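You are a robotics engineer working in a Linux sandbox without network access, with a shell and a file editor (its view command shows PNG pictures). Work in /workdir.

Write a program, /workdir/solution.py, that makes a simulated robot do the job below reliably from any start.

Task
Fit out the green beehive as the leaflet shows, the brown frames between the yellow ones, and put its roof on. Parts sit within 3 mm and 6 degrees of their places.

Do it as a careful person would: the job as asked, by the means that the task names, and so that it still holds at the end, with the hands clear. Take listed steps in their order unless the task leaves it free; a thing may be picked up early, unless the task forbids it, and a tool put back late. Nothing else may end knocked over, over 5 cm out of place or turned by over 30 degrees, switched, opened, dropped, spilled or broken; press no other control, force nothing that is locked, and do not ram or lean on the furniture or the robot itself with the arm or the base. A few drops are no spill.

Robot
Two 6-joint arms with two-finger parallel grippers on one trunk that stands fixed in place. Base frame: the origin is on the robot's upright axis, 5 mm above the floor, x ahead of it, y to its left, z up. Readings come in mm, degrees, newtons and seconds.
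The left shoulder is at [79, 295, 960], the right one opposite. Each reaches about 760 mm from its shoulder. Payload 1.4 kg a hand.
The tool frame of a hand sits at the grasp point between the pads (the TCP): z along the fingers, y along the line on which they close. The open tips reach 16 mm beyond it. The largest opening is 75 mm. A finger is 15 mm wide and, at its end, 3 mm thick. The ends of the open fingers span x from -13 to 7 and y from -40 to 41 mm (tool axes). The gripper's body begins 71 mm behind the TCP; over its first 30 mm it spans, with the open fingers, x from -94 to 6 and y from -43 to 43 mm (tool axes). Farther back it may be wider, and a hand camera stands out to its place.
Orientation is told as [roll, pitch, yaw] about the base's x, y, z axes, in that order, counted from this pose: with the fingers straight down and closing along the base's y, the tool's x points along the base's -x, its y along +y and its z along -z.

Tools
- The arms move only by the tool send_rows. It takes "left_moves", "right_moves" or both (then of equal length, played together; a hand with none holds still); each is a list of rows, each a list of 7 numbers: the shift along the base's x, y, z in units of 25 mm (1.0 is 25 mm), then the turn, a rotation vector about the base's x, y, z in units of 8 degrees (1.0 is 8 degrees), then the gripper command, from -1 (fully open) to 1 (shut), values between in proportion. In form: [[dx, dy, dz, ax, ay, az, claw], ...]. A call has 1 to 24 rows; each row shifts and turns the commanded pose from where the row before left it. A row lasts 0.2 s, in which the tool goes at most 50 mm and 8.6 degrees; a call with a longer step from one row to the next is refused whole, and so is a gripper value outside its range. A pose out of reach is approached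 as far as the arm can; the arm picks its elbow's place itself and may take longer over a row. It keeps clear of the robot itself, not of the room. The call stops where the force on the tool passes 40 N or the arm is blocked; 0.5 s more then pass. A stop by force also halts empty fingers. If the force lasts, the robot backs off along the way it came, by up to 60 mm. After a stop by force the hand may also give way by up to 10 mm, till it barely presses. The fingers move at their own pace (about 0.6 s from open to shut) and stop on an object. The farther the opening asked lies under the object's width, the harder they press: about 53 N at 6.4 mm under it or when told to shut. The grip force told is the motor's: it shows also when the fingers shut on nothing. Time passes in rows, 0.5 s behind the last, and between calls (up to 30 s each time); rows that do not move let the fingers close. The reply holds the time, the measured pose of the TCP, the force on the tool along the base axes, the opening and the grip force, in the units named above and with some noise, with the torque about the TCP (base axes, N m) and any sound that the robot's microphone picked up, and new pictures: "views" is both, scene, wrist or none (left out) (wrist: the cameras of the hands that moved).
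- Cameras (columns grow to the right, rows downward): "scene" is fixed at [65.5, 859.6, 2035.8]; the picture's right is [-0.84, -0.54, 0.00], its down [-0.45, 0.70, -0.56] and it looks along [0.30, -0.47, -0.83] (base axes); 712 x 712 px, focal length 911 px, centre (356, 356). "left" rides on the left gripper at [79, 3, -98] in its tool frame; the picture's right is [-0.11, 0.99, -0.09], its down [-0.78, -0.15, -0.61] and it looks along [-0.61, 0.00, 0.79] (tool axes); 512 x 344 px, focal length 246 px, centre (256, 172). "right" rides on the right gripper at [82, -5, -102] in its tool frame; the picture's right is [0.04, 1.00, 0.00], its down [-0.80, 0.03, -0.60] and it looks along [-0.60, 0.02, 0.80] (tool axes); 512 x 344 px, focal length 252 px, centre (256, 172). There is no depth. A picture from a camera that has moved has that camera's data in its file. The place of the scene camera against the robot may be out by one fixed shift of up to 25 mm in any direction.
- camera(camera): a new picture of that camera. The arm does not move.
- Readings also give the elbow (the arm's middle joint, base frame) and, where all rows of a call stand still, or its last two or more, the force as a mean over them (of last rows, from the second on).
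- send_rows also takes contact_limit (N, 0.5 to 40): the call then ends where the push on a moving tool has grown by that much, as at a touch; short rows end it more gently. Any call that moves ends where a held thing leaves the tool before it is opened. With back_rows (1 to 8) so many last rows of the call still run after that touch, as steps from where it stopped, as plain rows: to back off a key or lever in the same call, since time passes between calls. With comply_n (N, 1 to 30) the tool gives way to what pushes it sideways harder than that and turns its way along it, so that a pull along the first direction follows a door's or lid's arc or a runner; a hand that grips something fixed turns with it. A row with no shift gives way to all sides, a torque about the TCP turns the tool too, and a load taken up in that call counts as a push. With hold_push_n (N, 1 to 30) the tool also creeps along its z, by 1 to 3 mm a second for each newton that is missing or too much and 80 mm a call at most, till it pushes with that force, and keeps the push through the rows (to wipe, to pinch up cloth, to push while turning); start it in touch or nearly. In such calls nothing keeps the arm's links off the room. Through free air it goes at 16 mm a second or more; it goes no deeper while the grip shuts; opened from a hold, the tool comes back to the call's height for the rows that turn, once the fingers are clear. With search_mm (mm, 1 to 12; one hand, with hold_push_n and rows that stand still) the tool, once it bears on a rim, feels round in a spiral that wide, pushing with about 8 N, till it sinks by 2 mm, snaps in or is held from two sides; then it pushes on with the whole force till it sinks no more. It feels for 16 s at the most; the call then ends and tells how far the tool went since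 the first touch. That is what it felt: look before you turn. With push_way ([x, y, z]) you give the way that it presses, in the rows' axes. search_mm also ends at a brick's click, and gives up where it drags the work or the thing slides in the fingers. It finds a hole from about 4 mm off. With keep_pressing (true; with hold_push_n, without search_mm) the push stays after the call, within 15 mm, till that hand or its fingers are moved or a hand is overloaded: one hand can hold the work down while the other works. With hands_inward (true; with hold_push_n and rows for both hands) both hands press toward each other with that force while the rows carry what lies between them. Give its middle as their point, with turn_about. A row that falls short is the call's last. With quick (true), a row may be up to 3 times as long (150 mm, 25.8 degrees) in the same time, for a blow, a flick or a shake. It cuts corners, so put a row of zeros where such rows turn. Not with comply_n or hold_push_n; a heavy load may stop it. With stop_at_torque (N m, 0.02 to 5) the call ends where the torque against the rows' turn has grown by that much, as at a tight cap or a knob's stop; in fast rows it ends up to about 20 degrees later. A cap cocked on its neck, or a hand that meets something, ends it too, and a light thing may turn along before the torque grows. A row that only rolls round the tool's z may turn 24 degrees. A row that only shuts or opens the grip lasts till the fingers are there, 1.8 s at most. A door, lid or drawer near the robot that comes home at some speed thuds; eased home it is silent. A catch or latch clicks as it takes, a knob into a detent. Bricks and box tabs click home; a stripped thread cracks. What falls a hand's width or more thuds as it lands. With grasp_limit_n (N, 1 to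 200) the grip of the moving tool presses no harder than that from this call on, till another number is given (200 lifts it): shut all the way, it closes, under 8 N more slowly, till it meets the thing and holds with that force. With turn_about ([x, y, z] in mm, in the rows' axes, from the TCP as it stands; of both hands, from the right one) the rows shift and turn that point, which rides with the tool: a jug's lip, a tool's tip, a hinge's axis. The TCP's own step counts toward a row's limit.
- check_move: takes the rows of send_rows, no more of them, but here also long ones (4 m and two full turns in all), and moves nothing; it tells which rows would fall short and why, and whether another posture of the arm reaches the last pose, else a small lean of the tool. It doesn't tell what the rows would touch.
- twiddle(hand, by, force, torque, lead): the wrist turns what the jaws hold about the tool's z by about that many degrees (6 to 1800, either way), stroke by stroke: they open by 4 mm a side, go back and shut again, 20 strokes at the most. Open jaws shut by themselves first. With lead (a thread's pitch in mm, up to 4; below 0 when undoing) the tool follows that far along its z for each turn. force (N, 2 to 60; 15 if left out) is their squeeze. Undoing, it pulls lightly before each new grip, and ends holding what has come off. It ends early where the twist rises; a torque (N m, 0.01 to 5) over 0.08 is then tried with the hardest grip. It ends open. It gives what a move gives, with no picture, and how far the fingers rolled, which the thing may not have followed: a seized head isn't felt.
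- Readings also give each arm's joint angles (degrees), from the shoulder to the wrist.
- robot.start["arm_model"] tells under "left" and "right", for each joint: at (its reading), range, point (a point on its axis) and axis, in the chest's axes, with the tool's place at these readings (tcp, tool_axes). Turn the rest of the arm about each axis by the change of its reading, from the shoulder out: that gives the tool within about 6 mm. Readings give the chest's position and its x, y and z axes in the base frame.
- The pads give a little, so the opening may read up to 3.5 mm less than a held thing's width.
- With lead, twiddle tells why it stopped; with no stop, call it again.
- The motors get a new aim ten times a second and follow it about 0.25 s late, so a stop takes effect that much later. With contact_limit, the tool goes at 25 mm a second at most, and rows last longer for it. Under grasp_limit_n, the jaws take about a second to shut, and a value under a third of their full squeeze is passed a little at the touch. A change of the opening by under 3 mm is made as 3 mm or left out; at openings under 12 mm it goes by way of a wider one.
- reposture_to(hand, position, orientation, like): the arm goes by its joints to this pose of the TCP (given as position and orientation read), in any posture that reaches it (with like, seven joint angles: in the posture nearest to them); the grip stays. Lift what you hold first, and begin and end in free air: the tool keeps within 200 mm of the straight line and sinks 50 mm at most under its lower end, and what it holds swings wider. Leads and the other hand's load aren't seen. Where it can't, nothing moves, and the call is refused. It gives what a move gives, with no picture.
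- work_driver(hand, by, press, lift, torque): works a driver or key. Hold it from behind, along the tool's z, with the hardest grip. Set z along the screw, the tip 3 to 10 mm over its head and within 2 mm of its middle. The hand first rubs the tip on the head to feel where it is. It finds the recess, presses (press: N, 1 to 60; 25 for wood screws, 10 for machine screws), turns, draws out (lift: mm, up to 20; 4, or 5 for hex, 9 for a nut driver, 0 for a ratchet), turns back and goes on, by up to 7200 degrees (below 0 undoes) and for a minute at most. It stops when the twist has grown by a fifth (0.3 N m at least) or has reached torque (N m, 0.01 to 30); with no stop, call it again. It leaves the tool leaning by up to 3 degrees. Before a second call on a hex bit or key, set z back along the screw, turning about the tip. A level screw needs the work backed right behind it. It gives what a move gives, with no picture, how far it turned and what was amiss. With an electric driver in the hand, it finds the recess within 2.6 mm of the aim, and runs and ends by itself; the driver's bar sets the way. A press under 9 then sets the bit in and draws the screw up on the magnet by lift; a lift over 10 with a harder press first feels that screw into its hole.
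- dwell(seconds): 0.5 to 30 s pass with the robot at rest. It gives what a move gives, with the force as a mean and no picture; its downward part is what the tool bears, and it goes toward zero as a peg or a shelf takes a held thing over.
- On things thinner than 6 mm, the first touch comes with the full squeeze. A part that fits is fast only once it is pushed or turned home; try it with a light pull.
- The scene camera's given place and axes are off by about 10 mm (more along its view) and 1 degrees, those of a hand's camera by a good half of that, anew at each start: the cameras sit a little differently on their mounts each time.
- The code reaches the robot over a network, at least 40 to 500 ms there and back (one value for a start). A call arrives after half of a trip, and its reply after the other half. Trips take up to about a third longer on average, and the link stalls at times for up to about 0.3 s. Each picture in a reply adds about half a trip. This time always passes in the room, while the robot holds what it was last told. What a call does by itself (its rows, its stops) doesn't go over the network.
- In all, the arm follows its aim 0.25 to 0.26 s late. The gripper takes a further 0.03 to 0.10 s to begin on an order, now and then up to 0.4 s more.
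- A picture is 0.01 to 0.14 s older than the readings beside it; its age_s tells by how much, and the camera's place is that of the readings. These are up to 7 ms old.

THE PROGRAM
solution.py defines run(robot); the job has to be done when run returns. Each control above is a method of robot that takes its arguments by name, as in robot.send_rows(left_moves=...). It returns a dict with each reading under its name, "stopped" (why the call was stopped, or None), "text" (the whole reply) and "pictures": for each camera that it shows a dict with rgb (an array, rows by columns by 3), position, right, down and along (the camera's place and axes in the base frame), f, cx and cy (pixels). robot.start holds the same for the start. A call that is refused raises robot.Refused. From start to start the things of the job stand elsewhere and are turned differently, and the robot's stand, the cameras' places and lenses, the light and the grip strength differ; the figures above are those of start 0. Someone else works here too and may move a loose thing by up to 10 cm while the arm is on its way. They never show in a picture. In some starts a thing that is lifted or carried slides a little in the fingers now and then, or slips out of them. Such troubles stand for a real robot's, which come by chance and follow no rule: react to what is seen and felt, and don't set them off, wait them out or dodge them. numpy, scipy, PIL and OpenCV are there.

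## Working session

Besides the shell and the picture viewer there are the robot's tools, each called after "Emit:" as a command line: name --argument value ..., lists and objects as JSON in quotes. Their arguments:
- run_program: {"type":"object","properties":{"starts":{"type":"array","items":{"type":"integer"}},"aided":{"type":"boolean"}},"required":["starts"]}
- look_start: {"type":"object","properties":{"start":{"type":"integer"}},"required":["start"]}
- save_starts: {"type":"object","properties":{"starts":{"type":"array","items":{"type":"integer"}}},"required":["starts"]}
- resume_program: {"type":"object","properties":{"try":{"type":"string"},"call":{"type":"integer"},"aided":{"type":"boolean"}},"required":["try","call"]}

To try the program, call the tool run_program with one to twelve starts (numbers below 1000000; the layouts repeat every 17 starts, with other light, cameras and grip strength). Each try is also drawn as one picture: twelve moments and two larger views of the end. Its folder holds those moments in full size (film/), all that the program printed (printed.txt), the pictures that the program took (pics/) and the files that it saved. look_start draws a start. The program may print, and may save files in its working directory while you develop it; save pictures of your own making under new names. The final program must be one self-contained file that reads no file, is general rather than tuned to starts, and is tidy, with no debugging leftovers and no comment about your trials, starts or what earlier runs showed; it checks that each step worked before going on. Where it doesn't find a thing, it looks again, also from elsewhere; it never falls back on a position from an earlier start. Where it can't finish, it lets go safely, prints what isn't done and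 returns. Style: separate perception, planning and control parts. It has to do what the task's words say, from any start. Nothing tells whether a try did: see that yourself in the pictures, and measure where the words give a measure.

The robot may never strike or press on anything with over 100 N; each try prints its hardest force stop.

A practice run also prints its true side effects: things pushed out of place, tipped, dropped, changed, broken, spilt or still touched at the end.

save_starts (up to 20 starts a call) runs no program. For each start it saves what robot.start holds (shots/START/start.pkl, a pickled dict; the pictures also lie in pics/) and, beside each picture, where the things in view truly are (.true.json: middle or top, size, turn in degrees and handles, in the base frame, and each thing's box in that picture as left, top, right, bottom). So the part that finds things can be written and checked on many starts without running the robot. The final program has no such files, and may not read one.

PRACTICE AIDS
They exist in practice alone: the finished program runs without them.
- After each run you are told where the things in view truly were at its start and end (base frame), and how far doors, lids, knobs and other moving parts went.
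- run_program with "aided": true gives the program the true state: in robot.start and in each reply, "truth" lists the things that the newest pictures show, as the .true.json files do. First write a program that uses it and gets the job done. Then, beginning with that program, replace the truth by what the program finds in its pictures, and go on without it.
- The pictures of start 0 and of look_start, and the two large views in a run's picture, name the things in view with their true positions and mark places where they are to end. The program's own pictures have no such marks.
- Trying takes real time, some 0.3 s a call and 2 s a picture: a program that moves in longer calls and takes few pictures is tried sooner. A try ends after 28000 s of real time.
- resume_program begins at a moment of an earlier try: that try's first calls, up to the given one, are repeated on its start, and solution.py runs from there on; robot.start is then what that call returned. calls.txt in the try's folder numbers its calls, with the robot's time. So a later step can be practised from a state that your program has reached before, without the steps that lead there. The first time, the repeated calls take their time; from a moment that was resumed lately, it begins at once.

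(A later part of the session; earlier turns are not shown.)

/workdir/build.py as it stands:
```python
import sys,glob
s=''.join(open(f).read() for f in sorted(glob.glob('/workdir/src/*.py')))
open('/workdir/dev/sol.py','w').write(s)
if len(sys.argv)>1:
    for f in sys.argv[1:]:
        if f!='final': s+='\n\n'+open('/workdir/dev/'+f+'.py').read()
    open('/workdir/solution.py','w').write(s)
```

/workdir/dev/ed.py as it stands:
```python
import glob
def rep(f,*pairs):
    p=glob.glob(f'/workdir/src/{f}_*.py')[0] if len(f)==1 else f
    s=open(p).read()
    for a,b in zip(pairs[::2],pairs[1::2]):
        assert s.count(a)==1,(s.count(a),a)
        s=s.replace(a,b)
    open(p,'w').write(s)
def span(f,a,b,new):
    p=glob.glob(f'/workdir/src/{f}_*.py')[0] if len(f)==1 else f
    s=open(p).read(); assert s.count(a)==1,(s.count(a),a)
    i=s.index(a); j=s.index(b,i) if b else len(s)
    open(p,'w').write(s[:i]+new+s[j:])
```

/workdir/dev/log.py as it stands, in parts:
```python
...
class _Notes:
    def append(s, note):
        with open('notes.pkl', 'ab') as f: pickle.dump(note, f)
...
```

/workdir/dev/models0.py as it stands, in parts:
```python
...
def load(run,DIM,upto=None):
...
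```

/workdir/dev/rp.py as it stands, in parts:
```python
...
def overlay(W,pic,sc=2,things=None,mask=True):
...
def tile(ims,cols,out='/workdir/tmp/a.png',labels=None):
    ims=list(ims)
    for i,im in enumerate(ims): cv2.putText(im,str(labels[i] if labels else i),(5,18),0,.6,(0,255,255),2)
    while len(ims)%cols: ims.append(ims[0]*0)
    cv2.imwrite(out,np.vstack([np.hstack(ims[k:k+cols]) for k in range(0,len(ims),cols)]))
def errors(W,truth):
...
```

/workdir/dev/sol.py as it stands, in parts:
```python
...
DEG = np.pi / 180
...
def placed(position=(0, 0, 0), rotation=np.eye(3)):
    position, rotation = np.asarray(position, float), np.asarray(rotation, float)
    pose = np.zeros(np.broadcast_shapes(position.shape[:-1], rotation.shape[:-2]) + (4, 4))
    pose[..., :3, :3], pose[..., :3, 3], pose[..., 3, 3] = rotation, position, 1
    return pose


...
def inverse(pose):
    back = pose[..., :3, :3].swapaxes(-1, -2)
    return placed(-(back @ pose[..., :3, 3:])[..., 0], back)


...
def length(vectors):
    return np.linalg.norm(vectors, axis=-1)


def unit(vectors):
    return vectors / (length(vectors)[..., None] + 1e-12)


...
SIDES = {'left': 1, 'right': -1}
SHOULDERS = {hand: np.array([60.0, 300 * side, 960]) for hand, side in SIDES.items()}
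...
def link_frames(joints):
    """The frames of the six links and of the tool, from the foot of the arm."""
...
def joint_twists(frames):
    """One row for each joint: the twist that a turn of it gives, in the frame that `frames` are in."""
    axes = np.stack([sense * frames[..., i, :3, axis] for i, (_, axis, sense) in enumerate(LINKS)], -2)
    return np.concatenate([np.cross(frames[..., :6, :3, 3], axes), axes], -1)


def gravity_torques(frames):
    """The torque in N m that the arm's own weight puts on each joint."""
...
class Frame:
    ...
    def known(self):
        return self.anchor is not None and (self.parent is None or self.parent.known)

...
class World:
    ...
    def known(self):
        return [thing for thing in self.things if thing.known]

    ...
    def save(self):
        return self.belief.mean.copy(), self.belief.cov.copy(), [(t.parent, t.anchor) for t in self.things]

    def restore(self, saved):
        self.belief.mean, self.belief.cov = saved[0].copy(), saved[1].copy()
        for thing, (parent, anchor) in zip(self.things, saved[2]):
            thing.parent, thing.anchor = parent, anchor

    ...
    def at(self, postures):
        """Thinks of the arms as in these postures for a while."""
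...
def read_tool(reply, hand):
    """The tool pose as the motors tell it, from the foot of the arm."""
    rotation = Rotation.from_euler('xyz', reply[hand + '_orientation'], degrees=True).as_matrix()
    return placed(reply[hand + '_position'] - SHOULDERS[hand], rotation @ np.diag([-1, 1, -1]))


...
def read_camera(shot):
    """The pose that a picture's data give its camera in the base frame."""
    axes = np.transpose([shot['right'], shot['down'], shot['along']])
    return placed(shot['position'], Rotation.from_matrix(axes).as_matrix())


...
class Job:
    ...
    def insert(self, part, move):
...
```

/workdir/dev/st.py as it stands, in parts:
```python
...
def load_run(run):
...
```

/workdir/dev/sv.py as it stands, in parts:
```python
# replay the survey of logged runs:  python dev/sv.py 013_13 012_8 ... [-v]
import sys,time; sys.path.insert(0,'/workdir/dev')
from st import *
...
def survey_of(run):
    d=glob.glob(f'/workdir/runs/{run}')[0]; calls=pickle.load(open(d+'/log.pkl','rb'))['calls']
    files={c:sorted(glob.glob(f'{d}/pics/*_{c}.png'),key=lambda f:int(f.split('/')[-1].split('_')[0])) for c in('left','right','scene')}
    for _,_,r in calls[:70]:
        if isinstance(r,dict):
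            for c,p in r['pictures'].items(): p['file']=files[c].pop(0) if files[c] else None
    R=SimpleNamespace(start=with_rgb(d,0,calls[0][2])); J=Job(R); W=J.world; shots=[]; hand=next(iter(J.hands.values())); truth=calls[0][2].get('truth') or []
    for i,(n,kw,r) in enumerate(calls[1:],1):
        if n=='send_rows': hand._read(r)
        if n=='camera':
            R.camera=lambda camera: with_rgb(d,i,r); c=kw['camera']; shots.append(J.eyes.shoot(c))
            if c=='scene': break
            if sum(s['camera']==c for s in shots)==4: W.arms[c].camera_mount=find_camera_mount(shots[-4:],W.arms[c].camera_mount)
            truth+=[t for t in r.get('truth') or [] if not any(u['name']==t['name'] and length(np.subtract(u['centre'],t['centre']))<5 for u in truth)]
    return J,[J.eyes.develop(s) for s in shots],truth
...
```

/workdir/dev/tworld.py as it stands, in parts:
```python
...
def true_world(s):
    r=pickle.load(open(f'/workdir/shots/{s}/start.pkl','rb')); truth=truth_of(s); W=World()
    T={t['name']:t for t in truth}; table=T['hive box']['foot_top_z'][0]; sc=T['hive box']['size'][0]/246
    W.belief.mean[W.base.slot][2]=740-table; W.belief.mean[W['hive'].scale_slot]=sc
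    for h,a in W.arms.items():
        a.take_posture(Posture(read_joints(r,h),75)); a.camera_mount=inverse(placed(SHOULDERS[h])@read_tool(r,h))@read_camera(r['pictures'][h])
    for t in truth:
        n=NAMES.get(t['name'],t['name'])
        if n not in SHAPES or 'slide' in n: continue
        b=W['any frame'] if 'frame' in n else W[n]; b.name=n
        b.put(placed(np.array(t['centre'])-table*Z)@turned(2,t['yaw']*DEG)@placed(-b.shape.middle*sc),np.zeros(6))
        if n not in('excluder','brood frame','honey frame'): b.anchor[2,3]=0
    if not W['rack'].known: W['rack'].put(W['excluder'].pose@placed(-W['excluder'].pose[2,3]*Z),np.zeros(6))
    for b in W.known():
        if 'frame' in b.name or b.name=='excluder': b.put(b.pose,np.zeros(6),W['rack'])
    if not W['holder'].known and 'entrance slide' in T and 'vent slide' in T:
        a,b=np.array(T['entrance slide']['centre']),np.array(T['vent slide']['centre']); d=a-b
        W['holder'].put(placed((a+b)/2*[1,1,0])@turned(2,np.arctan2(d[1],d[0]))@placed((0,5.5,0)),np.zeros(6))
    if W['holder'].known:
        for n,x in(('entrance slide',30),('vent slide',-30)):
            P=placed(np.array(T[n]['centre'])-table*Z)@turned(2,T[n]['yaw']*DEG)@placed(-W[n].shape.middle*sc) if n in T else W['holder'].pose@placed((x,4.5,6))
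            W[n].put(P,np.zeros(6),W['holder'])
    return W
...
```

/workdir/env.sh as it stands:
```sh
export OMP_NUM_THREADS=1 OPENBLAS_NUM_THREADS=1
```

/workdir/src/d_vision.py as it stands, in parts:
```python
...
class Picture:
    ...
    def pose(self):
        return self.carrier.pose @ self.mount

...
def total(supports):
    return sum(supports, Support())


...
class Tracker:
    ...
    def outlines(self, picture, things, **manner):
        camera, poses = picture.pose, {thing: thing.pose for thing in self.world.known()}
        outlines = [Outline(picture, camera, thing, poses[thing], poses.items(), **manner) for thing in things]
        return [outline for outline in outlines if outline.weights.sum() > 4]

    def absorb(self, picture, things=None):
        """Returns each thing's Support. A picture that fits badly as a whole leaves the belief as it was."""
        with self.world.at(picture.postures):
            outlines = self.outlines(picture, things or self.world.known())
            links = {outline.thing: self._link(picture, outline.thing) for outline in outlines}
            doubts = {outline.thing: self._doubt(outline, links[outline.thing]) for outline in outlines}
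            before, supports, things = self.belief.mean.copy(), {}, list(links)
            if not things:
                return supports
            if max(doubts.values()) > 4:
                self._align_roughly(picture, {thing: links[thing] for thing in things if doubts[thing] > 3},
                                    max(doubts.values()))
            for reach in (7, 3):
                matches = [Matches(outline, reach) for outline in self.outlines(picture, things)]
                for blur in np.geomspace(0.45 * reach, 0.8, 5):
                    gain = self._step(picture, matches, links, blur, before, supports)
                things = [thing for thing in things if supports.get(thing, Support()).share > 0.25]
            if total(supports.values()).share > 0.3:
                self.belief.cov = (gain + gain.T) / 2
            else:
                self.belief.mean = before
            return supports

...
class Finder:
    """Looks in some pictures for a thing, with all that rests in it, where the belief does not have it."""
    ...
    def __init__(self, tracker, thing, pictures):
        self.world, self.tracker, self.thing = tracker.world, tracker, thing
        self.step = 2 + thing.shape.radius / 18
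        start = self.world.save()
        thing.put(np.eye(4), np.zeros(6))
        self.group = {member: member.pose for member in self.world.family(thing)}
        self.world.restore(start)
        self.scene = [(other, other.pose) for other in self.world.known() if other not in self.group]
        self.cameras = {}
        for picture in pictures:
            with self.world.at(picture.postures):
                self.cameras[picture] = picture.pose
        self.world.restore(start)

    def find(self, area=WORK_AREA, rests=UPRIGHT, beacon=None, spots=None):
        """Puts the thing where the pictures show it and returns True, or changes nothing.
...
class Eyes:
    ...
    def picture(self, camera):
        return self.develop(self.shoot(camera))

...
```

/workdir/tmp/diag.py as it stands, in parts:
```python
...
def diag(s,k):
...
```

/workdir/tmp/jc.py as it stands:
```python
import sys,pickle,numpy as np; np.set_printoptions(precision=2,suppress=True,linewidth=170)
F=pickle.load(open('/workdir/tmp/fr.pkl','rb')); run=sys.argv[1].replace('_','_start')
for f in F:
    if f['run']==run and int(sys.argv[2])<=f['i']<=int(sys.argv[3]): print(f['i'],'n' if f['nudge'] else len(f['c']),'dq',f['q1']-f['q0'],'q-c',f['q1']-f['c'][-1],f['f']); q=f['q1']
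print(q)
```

```bash
cd /workdir && . ./env.sh && cat > tmp/s1.py <<'E'
import sys; sys.path.insert(0,'/workdir/dev')
from sv import *
J,pics,truth=survey_of('013_start13'); W=J.world; T=J.eyes.tracker
r0=J.hands[W.arms['left']].robot.start
for h,a in W.arms.items(): print(h,a.camera_mount[:3,3],(inverse(placed(SHOULDERS[h])@read_tool(r0,h))@read_camera(r0['pictures'][h]))[:3,3])
F=Finder(T,W['hive'],pics); of=F._fit
def f(g,v):
    s,fit=of(g,v); st=W.save(); W.restore(fit); print([pics.index(x) for x in v],f'{s.found:.0f}/{s.expected:.0f}',errors(W,truth)[0]); W.restore(st); return s,fit
F._fit=f; F.find()
print([W.belief.mean[a.zeros]/DEG for a in W.arms.values()],W['hive'].scale,truth[0]['size'][0]/246,-W.base.pose[2,3],truth[0]['foot_top_z'][0])
tile([overlay(W,pics[i],.75,mask=False) for i in (0,2,4,5,6,7,11,13)],4)
E
python tmp/s1.py
```

```text
left [ 69.54  11.61 -94.47] [  79.65    9.27 -102.18]
right [  81.81    1.12 -107.  ] [  84.01   -1.7  -102.7 ]
[18, 8, 1, 13] 1489/1828 ('hive', array([ 2.23, -0.79, -2.87]), np.float64(0.4603159877721623))
[18, 8, 1, 13] 1272/1727 ('hive', array([31.85, 10.17, -3.07]), np.float64(-179.55139958854448))
[array([ 0.23,  0.08,  0.11,  1.48, -0.01,  2.05]), array([-0.09,  0.04,  0.01,  0.15, -2.26, -1.37])] 0.9796581428213755 0.967479674796748 732.3246459116266 736.0
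```

View /workdir/tmp/a.png

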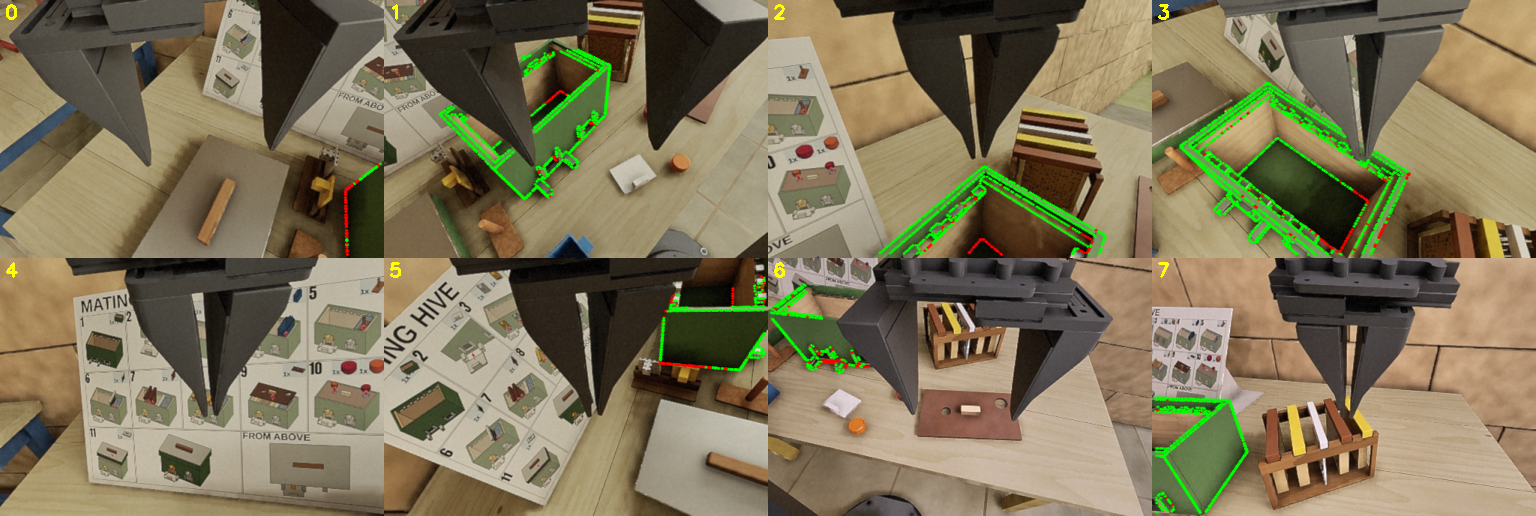

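```bash
cd /workdir && . ./env.sh && cd dev && python - <<'E'
from ed import rep, span
rep('d','''        for picture in pictures:
            self.tracker.absorb(picture)

    def _find_rack''','''        for picture in sorted(pictures, key=self._edge_count, reverse=True):
            self.tracker.absorb(picture, least_share=0.55)

    def _edge_count(self, picture):
        with self.world.at(picture.postures):
            return sum(outline.weights.sum() for outline in self.tracker.outlines(picture, self.world.known()))

    def _find_rack''',
'def absorb(self, picture, things=None):','def absorb(self, picture, things=None, least_share=0.35):',
'if total(supports.values()).share > 0.3:','if total(supports.values()).share > least_share:')
E
cd ..; python build.py; (python dev/sv.py '013_*' '011_*' > tmp/sv1.txt 2>&1 &) ; (python dev/sv.py '012_*' '010_*' > tmp/sv2.txt 2>&1 &); sleep 5; sed -n 75,150p src/b_shapes.py
```

```text
        if kind == BOX:
            corners = grid(*zip(low, high))
            return [self._straight(a, b) for a, b in itertools.combinations(corners, 2) if (a != b).sum() == 1]
        radius = (high[0] - low[0]) / 2
        angles = np.linspace(0, 2 * np.pi, int(2 * np.pi * radius / self.SPACING), endpoint=False)
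        spokes = np.c_[np.cos(angles), np.sin(angles), 0 * angles]
        return [(np.r_[low[:2] + radius, z] + radius * spokes, np.cross(Z, spokes)) for z in (low[2], high[2])]

    def edges(self, eye):
        """Points and directions of the edges, with the outlines of the cylinders as seen from `eye`."""
        lines = [(self.edge_points, self.edge_ways)]
        for low, high in zip(self.low[self.kind == POST], self.high[self.kind == POST]):
            radius = (high[0] - low[0]) / 2
            away = eye[:2] - low[:2] - radius
            for side in BOTH_WAYS:
                angle = np.arctan2(away[1], away[0]) + side * np.arccos(radius / max(length(away), radius))
                foot = low[:2] + radius * (1 + np.array([np.cos(angle), np.sin(angle)]))
                lines.append(self._straight(np.r_[foot, low[2]], np.r_[foot, high[2]]))
        return [np.vstack(column) for column in zip(*lines)]

    def cast(self, eye, rays):
        """For each ray: how far it goes, and the material and the outward normal where it ends."""
        rays = np.where(np.abs(rays) < 1e-9, 1e-9, rays)
        first, second = ((bound - eye).T[:, None] / rays.T[..., None]
                         for bound in (self.low + 0.02, self.high - 0.02))
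        near, far = np.minimum(first, second), np.maximum(first, second)
        for i in np.flatnonzero(self.kind != BOX):
            away = eye[:2] - (self.low[i, :2] + self.high[i, :2]) / 2
            radius = (self.high[i, 0] - self.low[i, 0]) / 2 + (0.05 if self.kind[i] == HOLE else -0.05)
            a, b = (rays[:, :2] ** 2).sum(1), rays[:, :2] @ away
            square = b * b - a * (away @ away - radius ** 2)
            root = np.where(square > 0, np.sqrt(np.abs(square)), -1e3)
            near[:2, :, i], far[:2, :, i] = (-b - root) / a, (-b + root) / a
        entry = near.max(0)
        for i in np.flatnonzero(self.kind == HOLE):
            inside = (entry[:, 0] >= near[0, :, i]) & (entry[:, 0] <= far[0, :, i])
            entry[inside, 0] = near[0, inside, 0] = far[0, inside, i]
            entry[:, i] = np.inf
        entry[(entry > far.min(0)) | (entry < 0)] = np.inf
        each, solid = np.arange(len(rays)), entry.argmin(1)
        normals = -np.sign(rays) * np.eye(3)[near[:, each, solid].argmax(0)]
        return entry[each, solid], self.material[solid], normals

    def distance(self, points):
        """The signed distance of points from the shape, its holes taken as filled."""
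        solid = self.kind != HOLE
        half = (self.high - self.low)[solid] / 2
        offsets = np.abs(points[:, None] - self.low[solid] - half)
        posts = self.kind[solid] == POST
        offsets[:, posts, 0], offsets[:, posts, 1] = length(offsets[:, posts, :2]), 0
        return outside(offsets - half).min(1)


def outside(excess):
    """The signed distance from a box, given by how much a point exceeds its half sizes."""
    return length(np.maximum(excess, 0)) + np.minimum(excess.max(-1), 0)


# The hive's frame has its origin under the middle of the box, the feeder's end at +x, the front at -y.
FRONT, RIM, LEDGE = -70.0, 142.5, 119.0
ENTRANCE_X, VENT_X = -50.2, 55.4
FEED_HOLE, CELL_HOLE = (79.4, 30.1), (-56.2, 0)


def hive_solids():
    solids = [slab(245.2, 140, (0, 14.1), 'green')]
    spacers = [(-105, -100), (-79.8, -66.1), (-45.8, -32.1), (-11.7, 2.2), (22.2, 33.1), (47.5, 69.2),
               (89.5, 105.5)]
    for side in BOTH_WAYS:
        def pair(a, b, middle=0.0):
            return middle + side * a, middle + side * b
        solids += [box((-122.6, 122.6), pair(63.3, 70), (0, RIM), 'green'),
                   box(pair(116.1, 122.6), (-70, 70), (0, RIM), 'green'),
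                   box((-116.1, 116.1), pair(54.1, 63.3), (14.1, LEDGE), 'liner'),
                   box(pair(106.8, 116.1), (-63.3, 63.3), (14.1, 134.9), 'liner'),
                   box(pair(29.3, 42.2, ENTRANCE_X), (FRONT, FRONT - 32.3), (1.4, 7.2), 'metal'),
```

```bash
cd /workdir; cat tmp/sv1.txt tmp/sv2.txt; pgrep -af sv.py; grep -n "least_share\|INSET" src/*.py; sed -n 150,162p src/b_shapes.py
```

```text
013_start0 36s med 0.3 
013_start1 43s med 0.4 
013_start11 44s med 0.3 
013_start12 45s med 0.3 
013_start13 45s med 0.3 
013_start14 41s med 0.4 
013_start15 47s med 0.3 float MISSING
013_start2 50s med 0.4 
012_start0 36s med 0.4 
012_start1 44s med 0.4 
012_start10 39s med 0.4 
012_start2 36s med 0.4 
012_start4 41s med 0.4 
012_start7 41s med 0.4 
012_start8 44s med 0.3 
012_start9 49s med 0.5 
src/d_vision.py:261:INSET = 0.7
src/d_vision.py:276:    def absorb(self, picture, things=None, least_share=0.35):
src/d_vision.py:293:            if total(supports.values()).share > least_share:
src/d_vision.py:345:                / np.r_[1, 1, 1, [thing.shape.radius] * 3, thing.shape.radius / 2, INSET]
src/d_vision.py:547:            self.tracker.absorb(picture, least_share=0.55)
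                   box(pair(29.3, 42.2, ENTRANCE_X), (FRONT, FRONT - 32.3), (1.4, 7.2), 'metal'),
                   box(pair(35.8, 42.2, ENTRANCE_X), (FRONT, FRONT - 32.3), (7.2, 14.2), 'metal'),
                   box(pair(29.3, 42.2, ENTRANCE_X), (FRONT, FRONT - 28.1), (14.2, 17.1), 'metal')]
        solids += [box(xs, pair(54.1, 63.3), (LEDGE, 125.7), 'metal') for xs in spacers]
        for x in (ENTRANCE_X, VENT_X):
            solids += [box(pair(20.95, 25.1, x), (FRONT, FRONT - 5.55), (21.2, 59.2), 'metal'),
                       box(pair(16.1, 25.1, x), (FRONT - 5.55, FRONT - 8.2), (21.2, 55.4), 'metal')]
    for x in (ENTRANCE_X, VENT_X):
        solids += [box((x - 25.1, x + 25.1), (FRONT, FRONT - 8.2), (18.4, 21.2), 'metal'),
                   box((x - 13, x + 13), (FRONT, FRONT - 0.2), (23.2, 41.5), 'black')]
    return solids
```

```bash
cd /workdir && grep -H "HEARD" runs/01[123]_*/trace.txt | cut -c1-120; grep -v "hover\|lined\|stroke\|home" runs/013_start2/trace.txt | tail -14 | cut -c1-170; grep -B2 "caught" runs/013_*/trace.txt | cut -c1-150 | head -20; cat tmp/sv1.txt tmp/sv2.txt | grep -v "med 0.. $"
```

```text
runs/012_start4/trace.txt:166 HEARD/STOPPED None stopped in row 7 (right hand): the held thing left the tool; the comman
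runs/013_start2/trace.txt:588 HEARD/STOPPED None stopped in row 8 (right hand): the held thing left the tool; the comman
201 MOVE ('excluder', 'r32 w13 [-0.0 0.0 120.7]', 1.3, 'seat') cpu 54 sim 300 wall 434
214    before grasp [0.8 -0.1 -0.1 -0.1 0.6 0.1] gap 34.6 rack:0.64/161 exclu:0.71/64
217    lifted [0.4 -0.1 -0.1 0.1 0.4 0.1] gap 11.9 exclu:0.68/80
315   SEATED excluder [0.0 -2.2 -0.4 -0.6 -0.1 -0.1] hive:0.80/483 float:0.39/43 exclu:0.79/42
315 MOVE ('brood frame', 'r36 w19 [0.0 0.0 108.8]', 1.2, 'seat') cpu 69 sim 423 wall 585
327    before grasp [-0.1 -0.3 0.3 0.0 0.3 -0.2] gap 35.1 rack:0.64/134 brood:0.75/48
330    lifted [0.0 0.3 0.3 0.3 0.2 -0.9] gap 18.9 brood:0.75/78
435 SETBACK the brood frame does not go in
435 MOVE ('brood frame', 'r36 w20 [-0.7 2.8 110.0]', 0.6, 'seat') cpu 77 sim 552 wall 745
473     caught [-0.5 1.7 24.1] [0.5 0.4 -0.2] max 24.8 hive:0.82/362 brood:0.77/30
474 SETBACK the brood frame catches on something
474 MOVE ('brood frame', 'r36 w20 [-0.7 2.9 110.0]', 0.6, 'seat') cpu 80 sim 594 wall 800
588 HEARD/STOPPED None stopped in row 8 (right hand): the held thing left the tool; the commanded pose is now the measured one
589 SETBACK the right arm was stopped: stopped in row 8 (right hand): the held thing left the tool; the commanded pose is now the measured one
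runs/013_start0/trace.txt-516    before grasp [-0.6 -0.7 0.8 0.1 0.7 -0.3] gap 30.5 rack:0.71/168 brood:0.79/35
runs/013_start0/trace.txt-519    lifted [-0.9 0.0 1.5 0.1 2.0 -0.5] gap 18.0 brood:0.66/54
runs/013_start0/trace.txt:526     caught [2.7 -1.0 110.5] [-1.1 -1.1 -0.1] max 111.9 brood:0.69/56
--
runs/013_start1/trace.txt-341 SETBACK the roof does not go home
runs/013_start1/trace.txt-341 MOVE ('roof', 'r64 w19 [-16.1 -0.0 53.7]', 1.7, 'seat') cpu 82 sim 529 wall 714
runs/013_start1/trace.txt:345     caught [1.5 -2.8 28.9] [-1.0 -0.5 0.0] max 31.4 
--
runs/013_start1/trace.txt-357     lined [ 0.2 -0.5] [-0.1 0.2 19.6] [-0.4 -0.1 -0.0] max 20.5 
runs/013_start1/trace.txt-359     stroke [-0.6 0.4 16.2] [-0.6 -0.1 0.1] max 17.3 
runs/013_start1/trace.txt:360     caught [-0.4 0.8 12.7] [-0.6 -0.1 -0.0] max 13.8 
--
runs/013_start15/trace.txt-172    before grasp [-1.1 -0.6 0.4 -0.5 0.2 0.4] gap 38.1 brood:0.81/86
runs/013_start15/trace.txt-177 MOVE ('brood frame', 'l40 w17 [-0.5 20.7 92.8]', 0.7, 'seat') cpu 53 sim 354 wall 472
runs/013_start15/trace.txt:187     caught [0.1 -2.3 83.3] [-0.8 -0.4 -0.0] max 84.2 hive:0.78/350 brood:0.82/88
--
runs/013_start15/trace.txt-265    before grasp [-0.6 0.0 -0.3 -0.4 0.4 -0.3] gap 38.1 brood:0.83/74
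runs/013_start15/trace.txt-270 MOVE ('brood frame', 'l45 w17 [-0.2 20.1 93.6]', 1.0, 'seat') cpu 64 sim 510 wall 642
runs/013_start15/trace.txt:279     caught [-0.1 -2.4 101.7] [-0.5 -0.1 -0.0] max 102.2 hive:0.78/270 brood:0.81/79
--
013_start15 47s med 0.3 float MISSING
010_start20 45s med 0.4 holder MISSING
```

```bash
cd /workdir && . ./env.sh && python tmp/jc.py 013_1 341 361 | cut -c1-130;  python tmp/jc.py 013_15 177 188 | cut -c1-130; grep -v "hover\|lined\|stroke\|home" runs/013_start15/trace.txt | sed -n 6,14p | cut -c1-150
```

```text
341 11 dq [ -0.07   0.2  -12.22  12.19  -0.11  -0.21] q-c [-0.08  0.76  2.59  0.65 -2.28 -0.22] [-2.4, 0.4, -4.0]
343 4 dq [ 0.04  0.76 -2.23  2.28 -1.09  0.81] q-c [-0.01  0.8   2.05  0.43 -1.8  -0.93] [0.4, 0.9, -4.2]
345 6 dq [-0.1  -0.6   6.   -3.69  0.22  0.67] q-c [-0.15  2.35  1.55  2.19 -2.66 -0.24] [-0.8, -0.5, -4.5]
346 8 dq [ 0.06  0.75 -7.99  7.47 -0.04 -0.16] q-c [ 0.04  0.18  2.48  0.86 -2.22 -0.13] [-3.2, 0.5, -4.2]
348 4 dq [ 0.04 -0.19  1.41 -2.37 -0.01 -0.12] q-c [-0.    2.16  0.52  2.49 -2.16 -0.17] [1.5, 0.0, -3.6]
350 6 dq [-0.05 -0.19  4.29 -3.62  0.    0.39] q-c [-0.1   2.73 -0.5   3.56 -2.19 -0.14] [4.2, -0.1, -2.9]
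351 6 dq [ 0.03 -0.12  4.28 -4.21  0.02 -0.2 ] q-c [-0.03  2.78 -0.41  3.38 -2.16  0.41] [2.6, 0.7, -3.1]
353 n dq [-0.03  0.07 -0.06  0.04 -0.02  0.01] q-c [-0.06  1.54  1.02  2.82 -2.2   0.03] [-1.0, 0.5, -4.0]
354 n dq [ 0.02  0.03 -0.07  0.02  0.2   0.  ] q-c [-0.01  1.51  1.01  2.93 -2.67  0.02] [-1.7, 0.1, -4.2]
355 n dq [-0.01 -0.03 -0.43 -0.41 -0.06 -0.02] q-c [-0.04  1.44  0.65  2.57 -2.24  0.  ] [0.7, 0.9, -4.0]
356 n dq [-0.04 -0.    0.39  0.49 -0.01 -0.08] q-c [-0.07  1.47  0.61  2.2  -2.18 -0.06] [0.2, -0.2, -3.2]
357 n dq [ 0.    0.03  0.02 -0.4  -0.03 -0.  ] q-c [-0.03  1.5   1.1   2.43 -2.21  0.02] [-0.6, -0.9, -3.6]
358 5 dq [ 0.04  0.44 -0.05 -0.22  0.11  0.  ] q-c [ 0.01 -0.12  1.01  1.39 -2.11  0.05] [-0.8, 0.3, -2.6]
360 5 dq [-0.01 -0.14  1.07 -1.05 -0.09 -0.12] q-c [-0.08  2.95  0.86  1.67 -1.5  -0.15] [3.4, 1.9, -3.2]
361 9 dq [ -0.05   0.41 -10.5   10.28   0.07  -0.  ] q-c [-0.07 -0.15  3.39  0.4  -2.12  0.01] [-4.0, -1.4, -3.9]
[11.74 53.61 41.13 46.52 56.69 47.59]
178 18 dq [-33.96   5.88 -17.91  33.07 -31.02 -30.08] q-c [ 0.43 -0.1   0.51 -0.81  0.14  0.43] [-2.0, 2.2, -1.1]
179 17 dq [-28.02   4.52 -15.08  27.91 -25.5  -25.51] q-c [ 0.68 -0.15  0.35 -0.58  0.21 -0.03] [-0.9, 1.1, 0.3]
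181 14 dq [  0.7   20.88 -45.71  23.15  10.11  19.6 ] q-c [-0.15 -0.77  1.1  -0.04 -0.89 -0.4 ] [-2.5, 2.3, -1.7]
184 8 dq [  3.16  22.2  -26.99   0.01   7.39  13.01] q-c [-0.31 -1.17  1.51  0.19 -0.63 -0.33] [-2.4, 1.9, -0.5]
186 7 dq [ 0.19 -0.86  6.77 -5.2   0.79  0.59] q-c [-0.2   0.88  0.67  0.5  -0.5  -0.4 ] [1.2, -1.3, 0.2]
187 6 dq [-0.31 -0.51  5.21 -4.57 -0.29 -0.  ] q-c [0.27 1.12 0.38 0.69 0.39 0.12] [3.0, -0.9, -0.4]
188 9 dq [  0.14   1.84 -12.51  10.37   0.07  -0.08] q-c [ 0.01 -1.75  3.36 -1.78  0.04  0.15] [-3.7, 1.4, -1.4]
[-31.85  49.01  40.8   53.29 -14.52 -13.6 ]
88 MOVE ('excluder', 'l48 w11 [0.2 20.7 104.3]', 1.1, 'seat') cpu 42 sim 197 wall 322
136   SEATED excluder [-0.9 -0.4 0.4 -0.4 0.6 0.1] hive:0.73/527 exclu:0.82/29
136 MOVE ('brood frame', 'r68 w16 [0.0 -20.4 93.7]', 9.3, 'l40 w16 [0.0 20.4 93.7]') cpu 48 sim 272 wall 398
150    before grasp [-0.6 0.4 1.2 0.2 -0.3 0.1] gap 24.1 rack:0.78/163 brood:0.81/88
153    lifted [-0.5 -0.0 1.7 -0.2 1.5 0.1] gap 15.9 brood:0.72/60
172    before grasp [-1.1 -0.6 0.4 -0.5 0.2 0.4] gap 38.1 brood:0.81/86
177 MOVE ('brood frame', 'l40 w17 [-0.5 20.7 92.8]', 0.7, 'seat') cpu 53 sim 354 wall 472
187     caught [0.1 -2.3 83.3] [-0.8 -0.4 -0.0] max 84.2 hive:0.78/350 brood:0.82/88
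188 SETBACK the brood frame catches on something
```

```bash
cd /workdir && . ./env.sh && cat > tmp/fr7.py <<'E'
import sys,pickle,glob; sys.path.insert(0,'/workdir/dev')
from sol import *
np.set_printoptions(precision=2,suppress=True,linewidth=200)
D=pickle.load(open('/workdir/tmp/fr.pkl','rb')); KP=np.array([80,80,80,10,10,10.]); grip={}
for r in {d['run'] for d in D}:
    for i,(n,kw,rep) in enumerate(pickle.load(open(f'/workdir/runs/{r}/log.pkl','rb'))['calls']):
        if n=='send_rows' and isinstance(rep,dict): grip[r,i]={h:rep[h+'_grip_force'] for h in SIDES}
S=[]
for d in D:
    if not np.isfinite(d['c']).all() or grip[d['run'],d['i']][d['h']]>5 or d['run']=='012_start4': continue
    dq=d['q1']-d['q0']; w=np.sign(dq); dc=np.diff(d['c'],axis=0); ok=(np.abs(dq)>.8)&~(dc*w<-0.02).any(0)
    if not ok.any(): continue
    F=link_frames(d['q1']*DEG); Ji=np.linalg.inv(joint_twists(F).T)[:,:3]/DEG; g=gravity_torques(F)/KP/DEG
    rad=unit(F[3,:3,3]-F[1,:3,3]); F0=link_frames(d['q0']*DEG); dr=length(F[3,:3,3]-F[1,:3,3])-length(F0[3,:3,3]-F0[1,:3,3])
    A=np.c_[-np.diag(w),np.eye(6),-w*np.abs(g)*(KP>50),-w*np.abs(g)*(KP<50),g,Ji@rad,Ji@rad*np.clip(dr/3,-1,1)]
    S.append((A[ok],(d['q1']-d['c'][-1])[ok],Ji[ok],ok,Ji[ok]@rad))
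def fit(sj,sc,sr):
    wt=np.ones(len(S))
    Ci=[np.linalg.inv(np.diag(sj[ok]**2)+sc**2*J@J.T+sr**2*np.outer(r,r)) for A,y,J,ok,r in S]
    for _ in range(3):
        H=sum(w*s[0].T@C@s[0] for s,C,w in zip(S,Ci,wt)); x=np.linalg.solve(H,sum(w*s[0].T@C@s[1] for s,C,w in zip(S,Ci,wt)))
        m=np.array([(s[1]-s[0]@x)@C@(s[1]-s[0]@x) for s,C in zip(S,Ci)]); n=np.array([len(s[1]) for s in S]); wt=(8+n)/(8+m)
    return sum(np.linalg.slogdet(C)[1] for C in Ci)/2-((8+n)/2*np.log(1+m/8)).sum(),x
p=np.r_[[.13]*6,.4,.5]; best=fit(p[:6],*p[6:])
for f in (1.4,1.2,1.1):
    for k in range(8):
        for ff in (f,1/f):
            while True:
                q=p.copy(); q[k]*=ff; r=fit(q[:6],*q[6:])
                if r[0]>best[0]+.3: best,p=r,q
                else: break
print(len(S),'scatter',p); x=best[1]; print('lag',x[:6],'sag',x[6:12],'drag big,small, grav',x[12:15]*100,'radial, radial lag',x[15:])
E
python tmp/fr7.py
```

```text
914 scatter [0.06 0.09 0.05 0.18 0.15 0.14 0.78 0.42]
lag [0.27 0.18 0.15 0.49 0.5  0.4 ] sag [ 0.01  0.13  0.01 -0.02 -0.02 -0.  ] drag big,small, grav [10.13  1.65  0.26] radial, radial lag [-0.16  0.19]
```

```bash
cd /workdir && . ./env.sh && cat > tmp/fr8.py <<'E'
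import sys,pickle,glob; sys.path.insert(0,'/workdir/dev')
from sol import *
np.set_printoptions(precision=1,suppress=True,linewidth=200)
D=pickle.load(open('/workdir/tmp/fr.pkl','rb')); KP=np.array([80,80,80,10,10,10.]); O=[]
for d in D:
    if not np.isfinite(d['c']).all() or d['run']=='012_start4': continue
    dq=d['q1']-d['q0']; w=np.sign(dq); dc=np.diff(d['c'],axis=0); ok=(np.abs(dq)>.4)&~(dc*w<-0.02).any(0)
    if not ok[:3].all(): continue
    F=link_frames(d['q1']*DEG); Ji=np.linalg.inv(joint_twists(F).T)[:,:3]/DEG; g=gravity_torques(F)/KP/DEG
    e=(d['q1']-d['c'][-1]+w*(np.array([.27,.18,.15,.55,.5,.4])+.101*np.abs(g)*(KP>50))-[0,.13,0,0,0,0])
    off=np.linalg.solve(Ji[:3],e[:3]); p=link_frames(d['c']*DEG)[:,6,:3,3]
    O.append((d['run'],d['h'],d['i'],off,p[-1]-p[0],len(p)-1,p[-1]+SHOULDERS[d['h']]))
for o in [o for o in O if o[0]=='013_start3' and o[1]=='left'][:26]: print(*o[2:])
for gap in ((1,2),(3,6),(7,30),(31,300)):
    P=np.array([(a[3],b[3]) for k,a in enumerate(O) for b in O[k+1:k+40] if a[:2]==b[:2] and gap[0]<=b[2]-a[2]<=gap[1]]).clip(-3,3)
    print(gap,len(P),[round(np.corrcoef(P[:,0,k],P[:,1,k])[0,1],2) for k in range(3)])
for lo,hi in ((0,10),(10,40),(40,120),(120,900)):
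    s=np.array([o[3] for o in O if lo<length(o[4])<hi]); print('move',lo,hi,len(s),np.median(s,0),1.48*np.median(np.abs(s-np.median(s,0)),0))
E
python tmp/fr8.py
```

```text
3 [ 0.8 -0.4  1.3] [  50.7 -122.    12.8] 12 [ 340.2  343.1 1001.8]
7 [0.2 0.6 0.3] [  62.  -137.6    8.8] 8 [ 351.8   60.1 1005.2]
10 [ 1.4 -0.5  1.6] [167.9 109.1 -21.5] 10 [516.1 172.7 987.2]
14 [ 3.  -0.6 -3.3] [ 16.5 296.  -38.7] 14 [509.8 433.7 980.3]
16 [-1.3 -0.5  3. ] [-64.9 124.3  40.2] 17 [ 444.9  558.1 1020.5]
20 [ 0.2 -0.6  1. ] [-143.3  182.    10.9] 13 [ 371.9  436.6 1013.3]
21 [ 0.4 -1.   0.6] [-146.4   30.6  -14.3] 13 [225.5 467.1 999. ]
47 [-0.2  1.2  1.1] [  -8.7 -168.3  -63.4] 14 [351.8 137.4 877.2]
50 [0.  1.8 0.8] [-58.6 -37.9 -82.7] 8 [293.2  99.5 794.4]
65 [ 0.1 -0.7  1.5] [  -8.9   73.4 -138.4] 8 [410.  120.5 757.2]
67 [ 0.3  0.5 -0.2] [12.1  0.7  0.3] 5 [422.1 121.1 757.5]
82 [-0.3 -0.5 -1.1] [  82.8  227.6 -135. ] 22 [528.2 255.7 933.1]
88 [-0.4 -0.4 -0.3] [  4.8   7.5 -22.5] 6 [517.  291.8 805.9]
90 [-1.4 -0.4  0. ] [  1.5   5.5 -21.6] 6 [518.5 297.3 784.4]
101 [-1.3 -0.  -0.3] [ 50.6  68.2 -77. ] 8 [486.  120.6 854.6]
103 [-0.3  0.7  0.8] [ -3.8  -5.3 -12.8] 5 [482.2 115.3 841.8]
113 [-0.8  0.5 -1.6] [-18.4  -0.   45.2] 8 [467.1 116.1 851. ]
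117 [ 0.   0.5 -1.2] [-149.5  191.8  579.4] 24 [ 320.1  307.3 1426.1]
119 [-2.6 -1.2  2.5] [ 312.1  -45.6 -511.4] 23 [607.  297.2 954.2]
141 [-1.6  0.1 -1.6] [-55.6 -38.5 -92.6] 7 [364.2 -11.5 893.7]
160 [-0.9 -0.4 -2.5] [ 4.8 34.4 68.2] 11 [372.6  26.  968. ]
162 [-1.5  0.7 -0.6] [-150.1  441.4   33.6] 24 [ 222.5  467.4 1001.6]
168 [-1.9 -0.   0.1] [ 116.9 -110.8  -37.3] 13 [344.2 357.9 963.6]
169 [-0.6 -0.5 -3. ] [  45.7 -131.8  -13.6] 12 [389.9 226.2 950. ]
187 [-1.9  0.6 -2. ] [ 70.5 -25.6  53.3] 7 [453.3  26.9 973.3]
209 [-0.9  0.7 -2.4] [-19.4  -1.2  45.8] 8 [469.2   9.7 853.4]
(1, 2) 139 [np.float64(0.22), np.float64(0.31), np.float64(0.23)]
(3, 6) 318 [np.float64(0.2), np.float64(0.15), np.float64(0.25)]
(7, 30) 956 [np.float64(0.18), np.float64(0.13), np.float64(0.33)]
(31, 300) 4021 [np.float64(0.15), np.float64(0.11), np.float64(0.26)]
move 0 10 9 [-0.1  0.7 -1.2] [0.7 0.7 1. ]
move 10 40 135 [-0.  -0.1 -1.1] [0.9 0.9 1.8]
move 40 120 110 [ 0.   0.2 -0.9] [1.2 0.7 1.2]
move 120 900 357 [ 0.1  0.1 -0.3] [1.1 0.9 1. ]
```

```bash
cd /workdir && . ./env.sh && cat tmp/sv1.txt tmp/sv2.txt | grep -v "med 0.. $"; cat tmp/sv1.txt tmp/sv2.txt | wc -l; cat > tmp/wt.py <<'E'
import sys; sys.path.insert(0,'/workdir/dev')
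from st import *
R={}
for d in sorted(glob.glob('/workdir/runs/013_*')):
    run=d.split('/')[-1]; _,calls,notes,ev=load_run(run); r={}
    for i in notes:
        st=pickle.loads(zlib.decompress(notes[i][2]))
        for n,p,_,_ in st['things']:
            if isinstance(p,str) and calls[i-1][0]=='send_rows': r.setdefault(n,[]).append(calls[i-1][2][p+'_force'][2])
    for n,v in r.items(): R.setdefault(n,[]).append(np.percentile(v,40))
    load_run.cache_clear()
for n,v in R.items(): print(n,np.round(v,1))
E
python tmp/wt.py
```

```text
013_start15 47s med 0.3 float MISSING
010_start20 45s med 0.4 holder MISSING
31
feeder [-0.7 -0.5 -1.1]
float [ 0.  -0.7  0.2]
excluder [-0.3 -0.3  0.1  0.1]
brood frame [-0.8 -0.5 -0.6]
crown board [-1.9 -1.2 -1.3]
feed bung [-0.8]
cell plug [-0.9]
roof [-3.8]
landing board [ 0.1 -0.8 -0.7 -1.  -0.5]
entrance slide [ 0.3  0.6 -0.2  0.5]
vent slide [ 0.2  0.3 -0.5  0.2]
```

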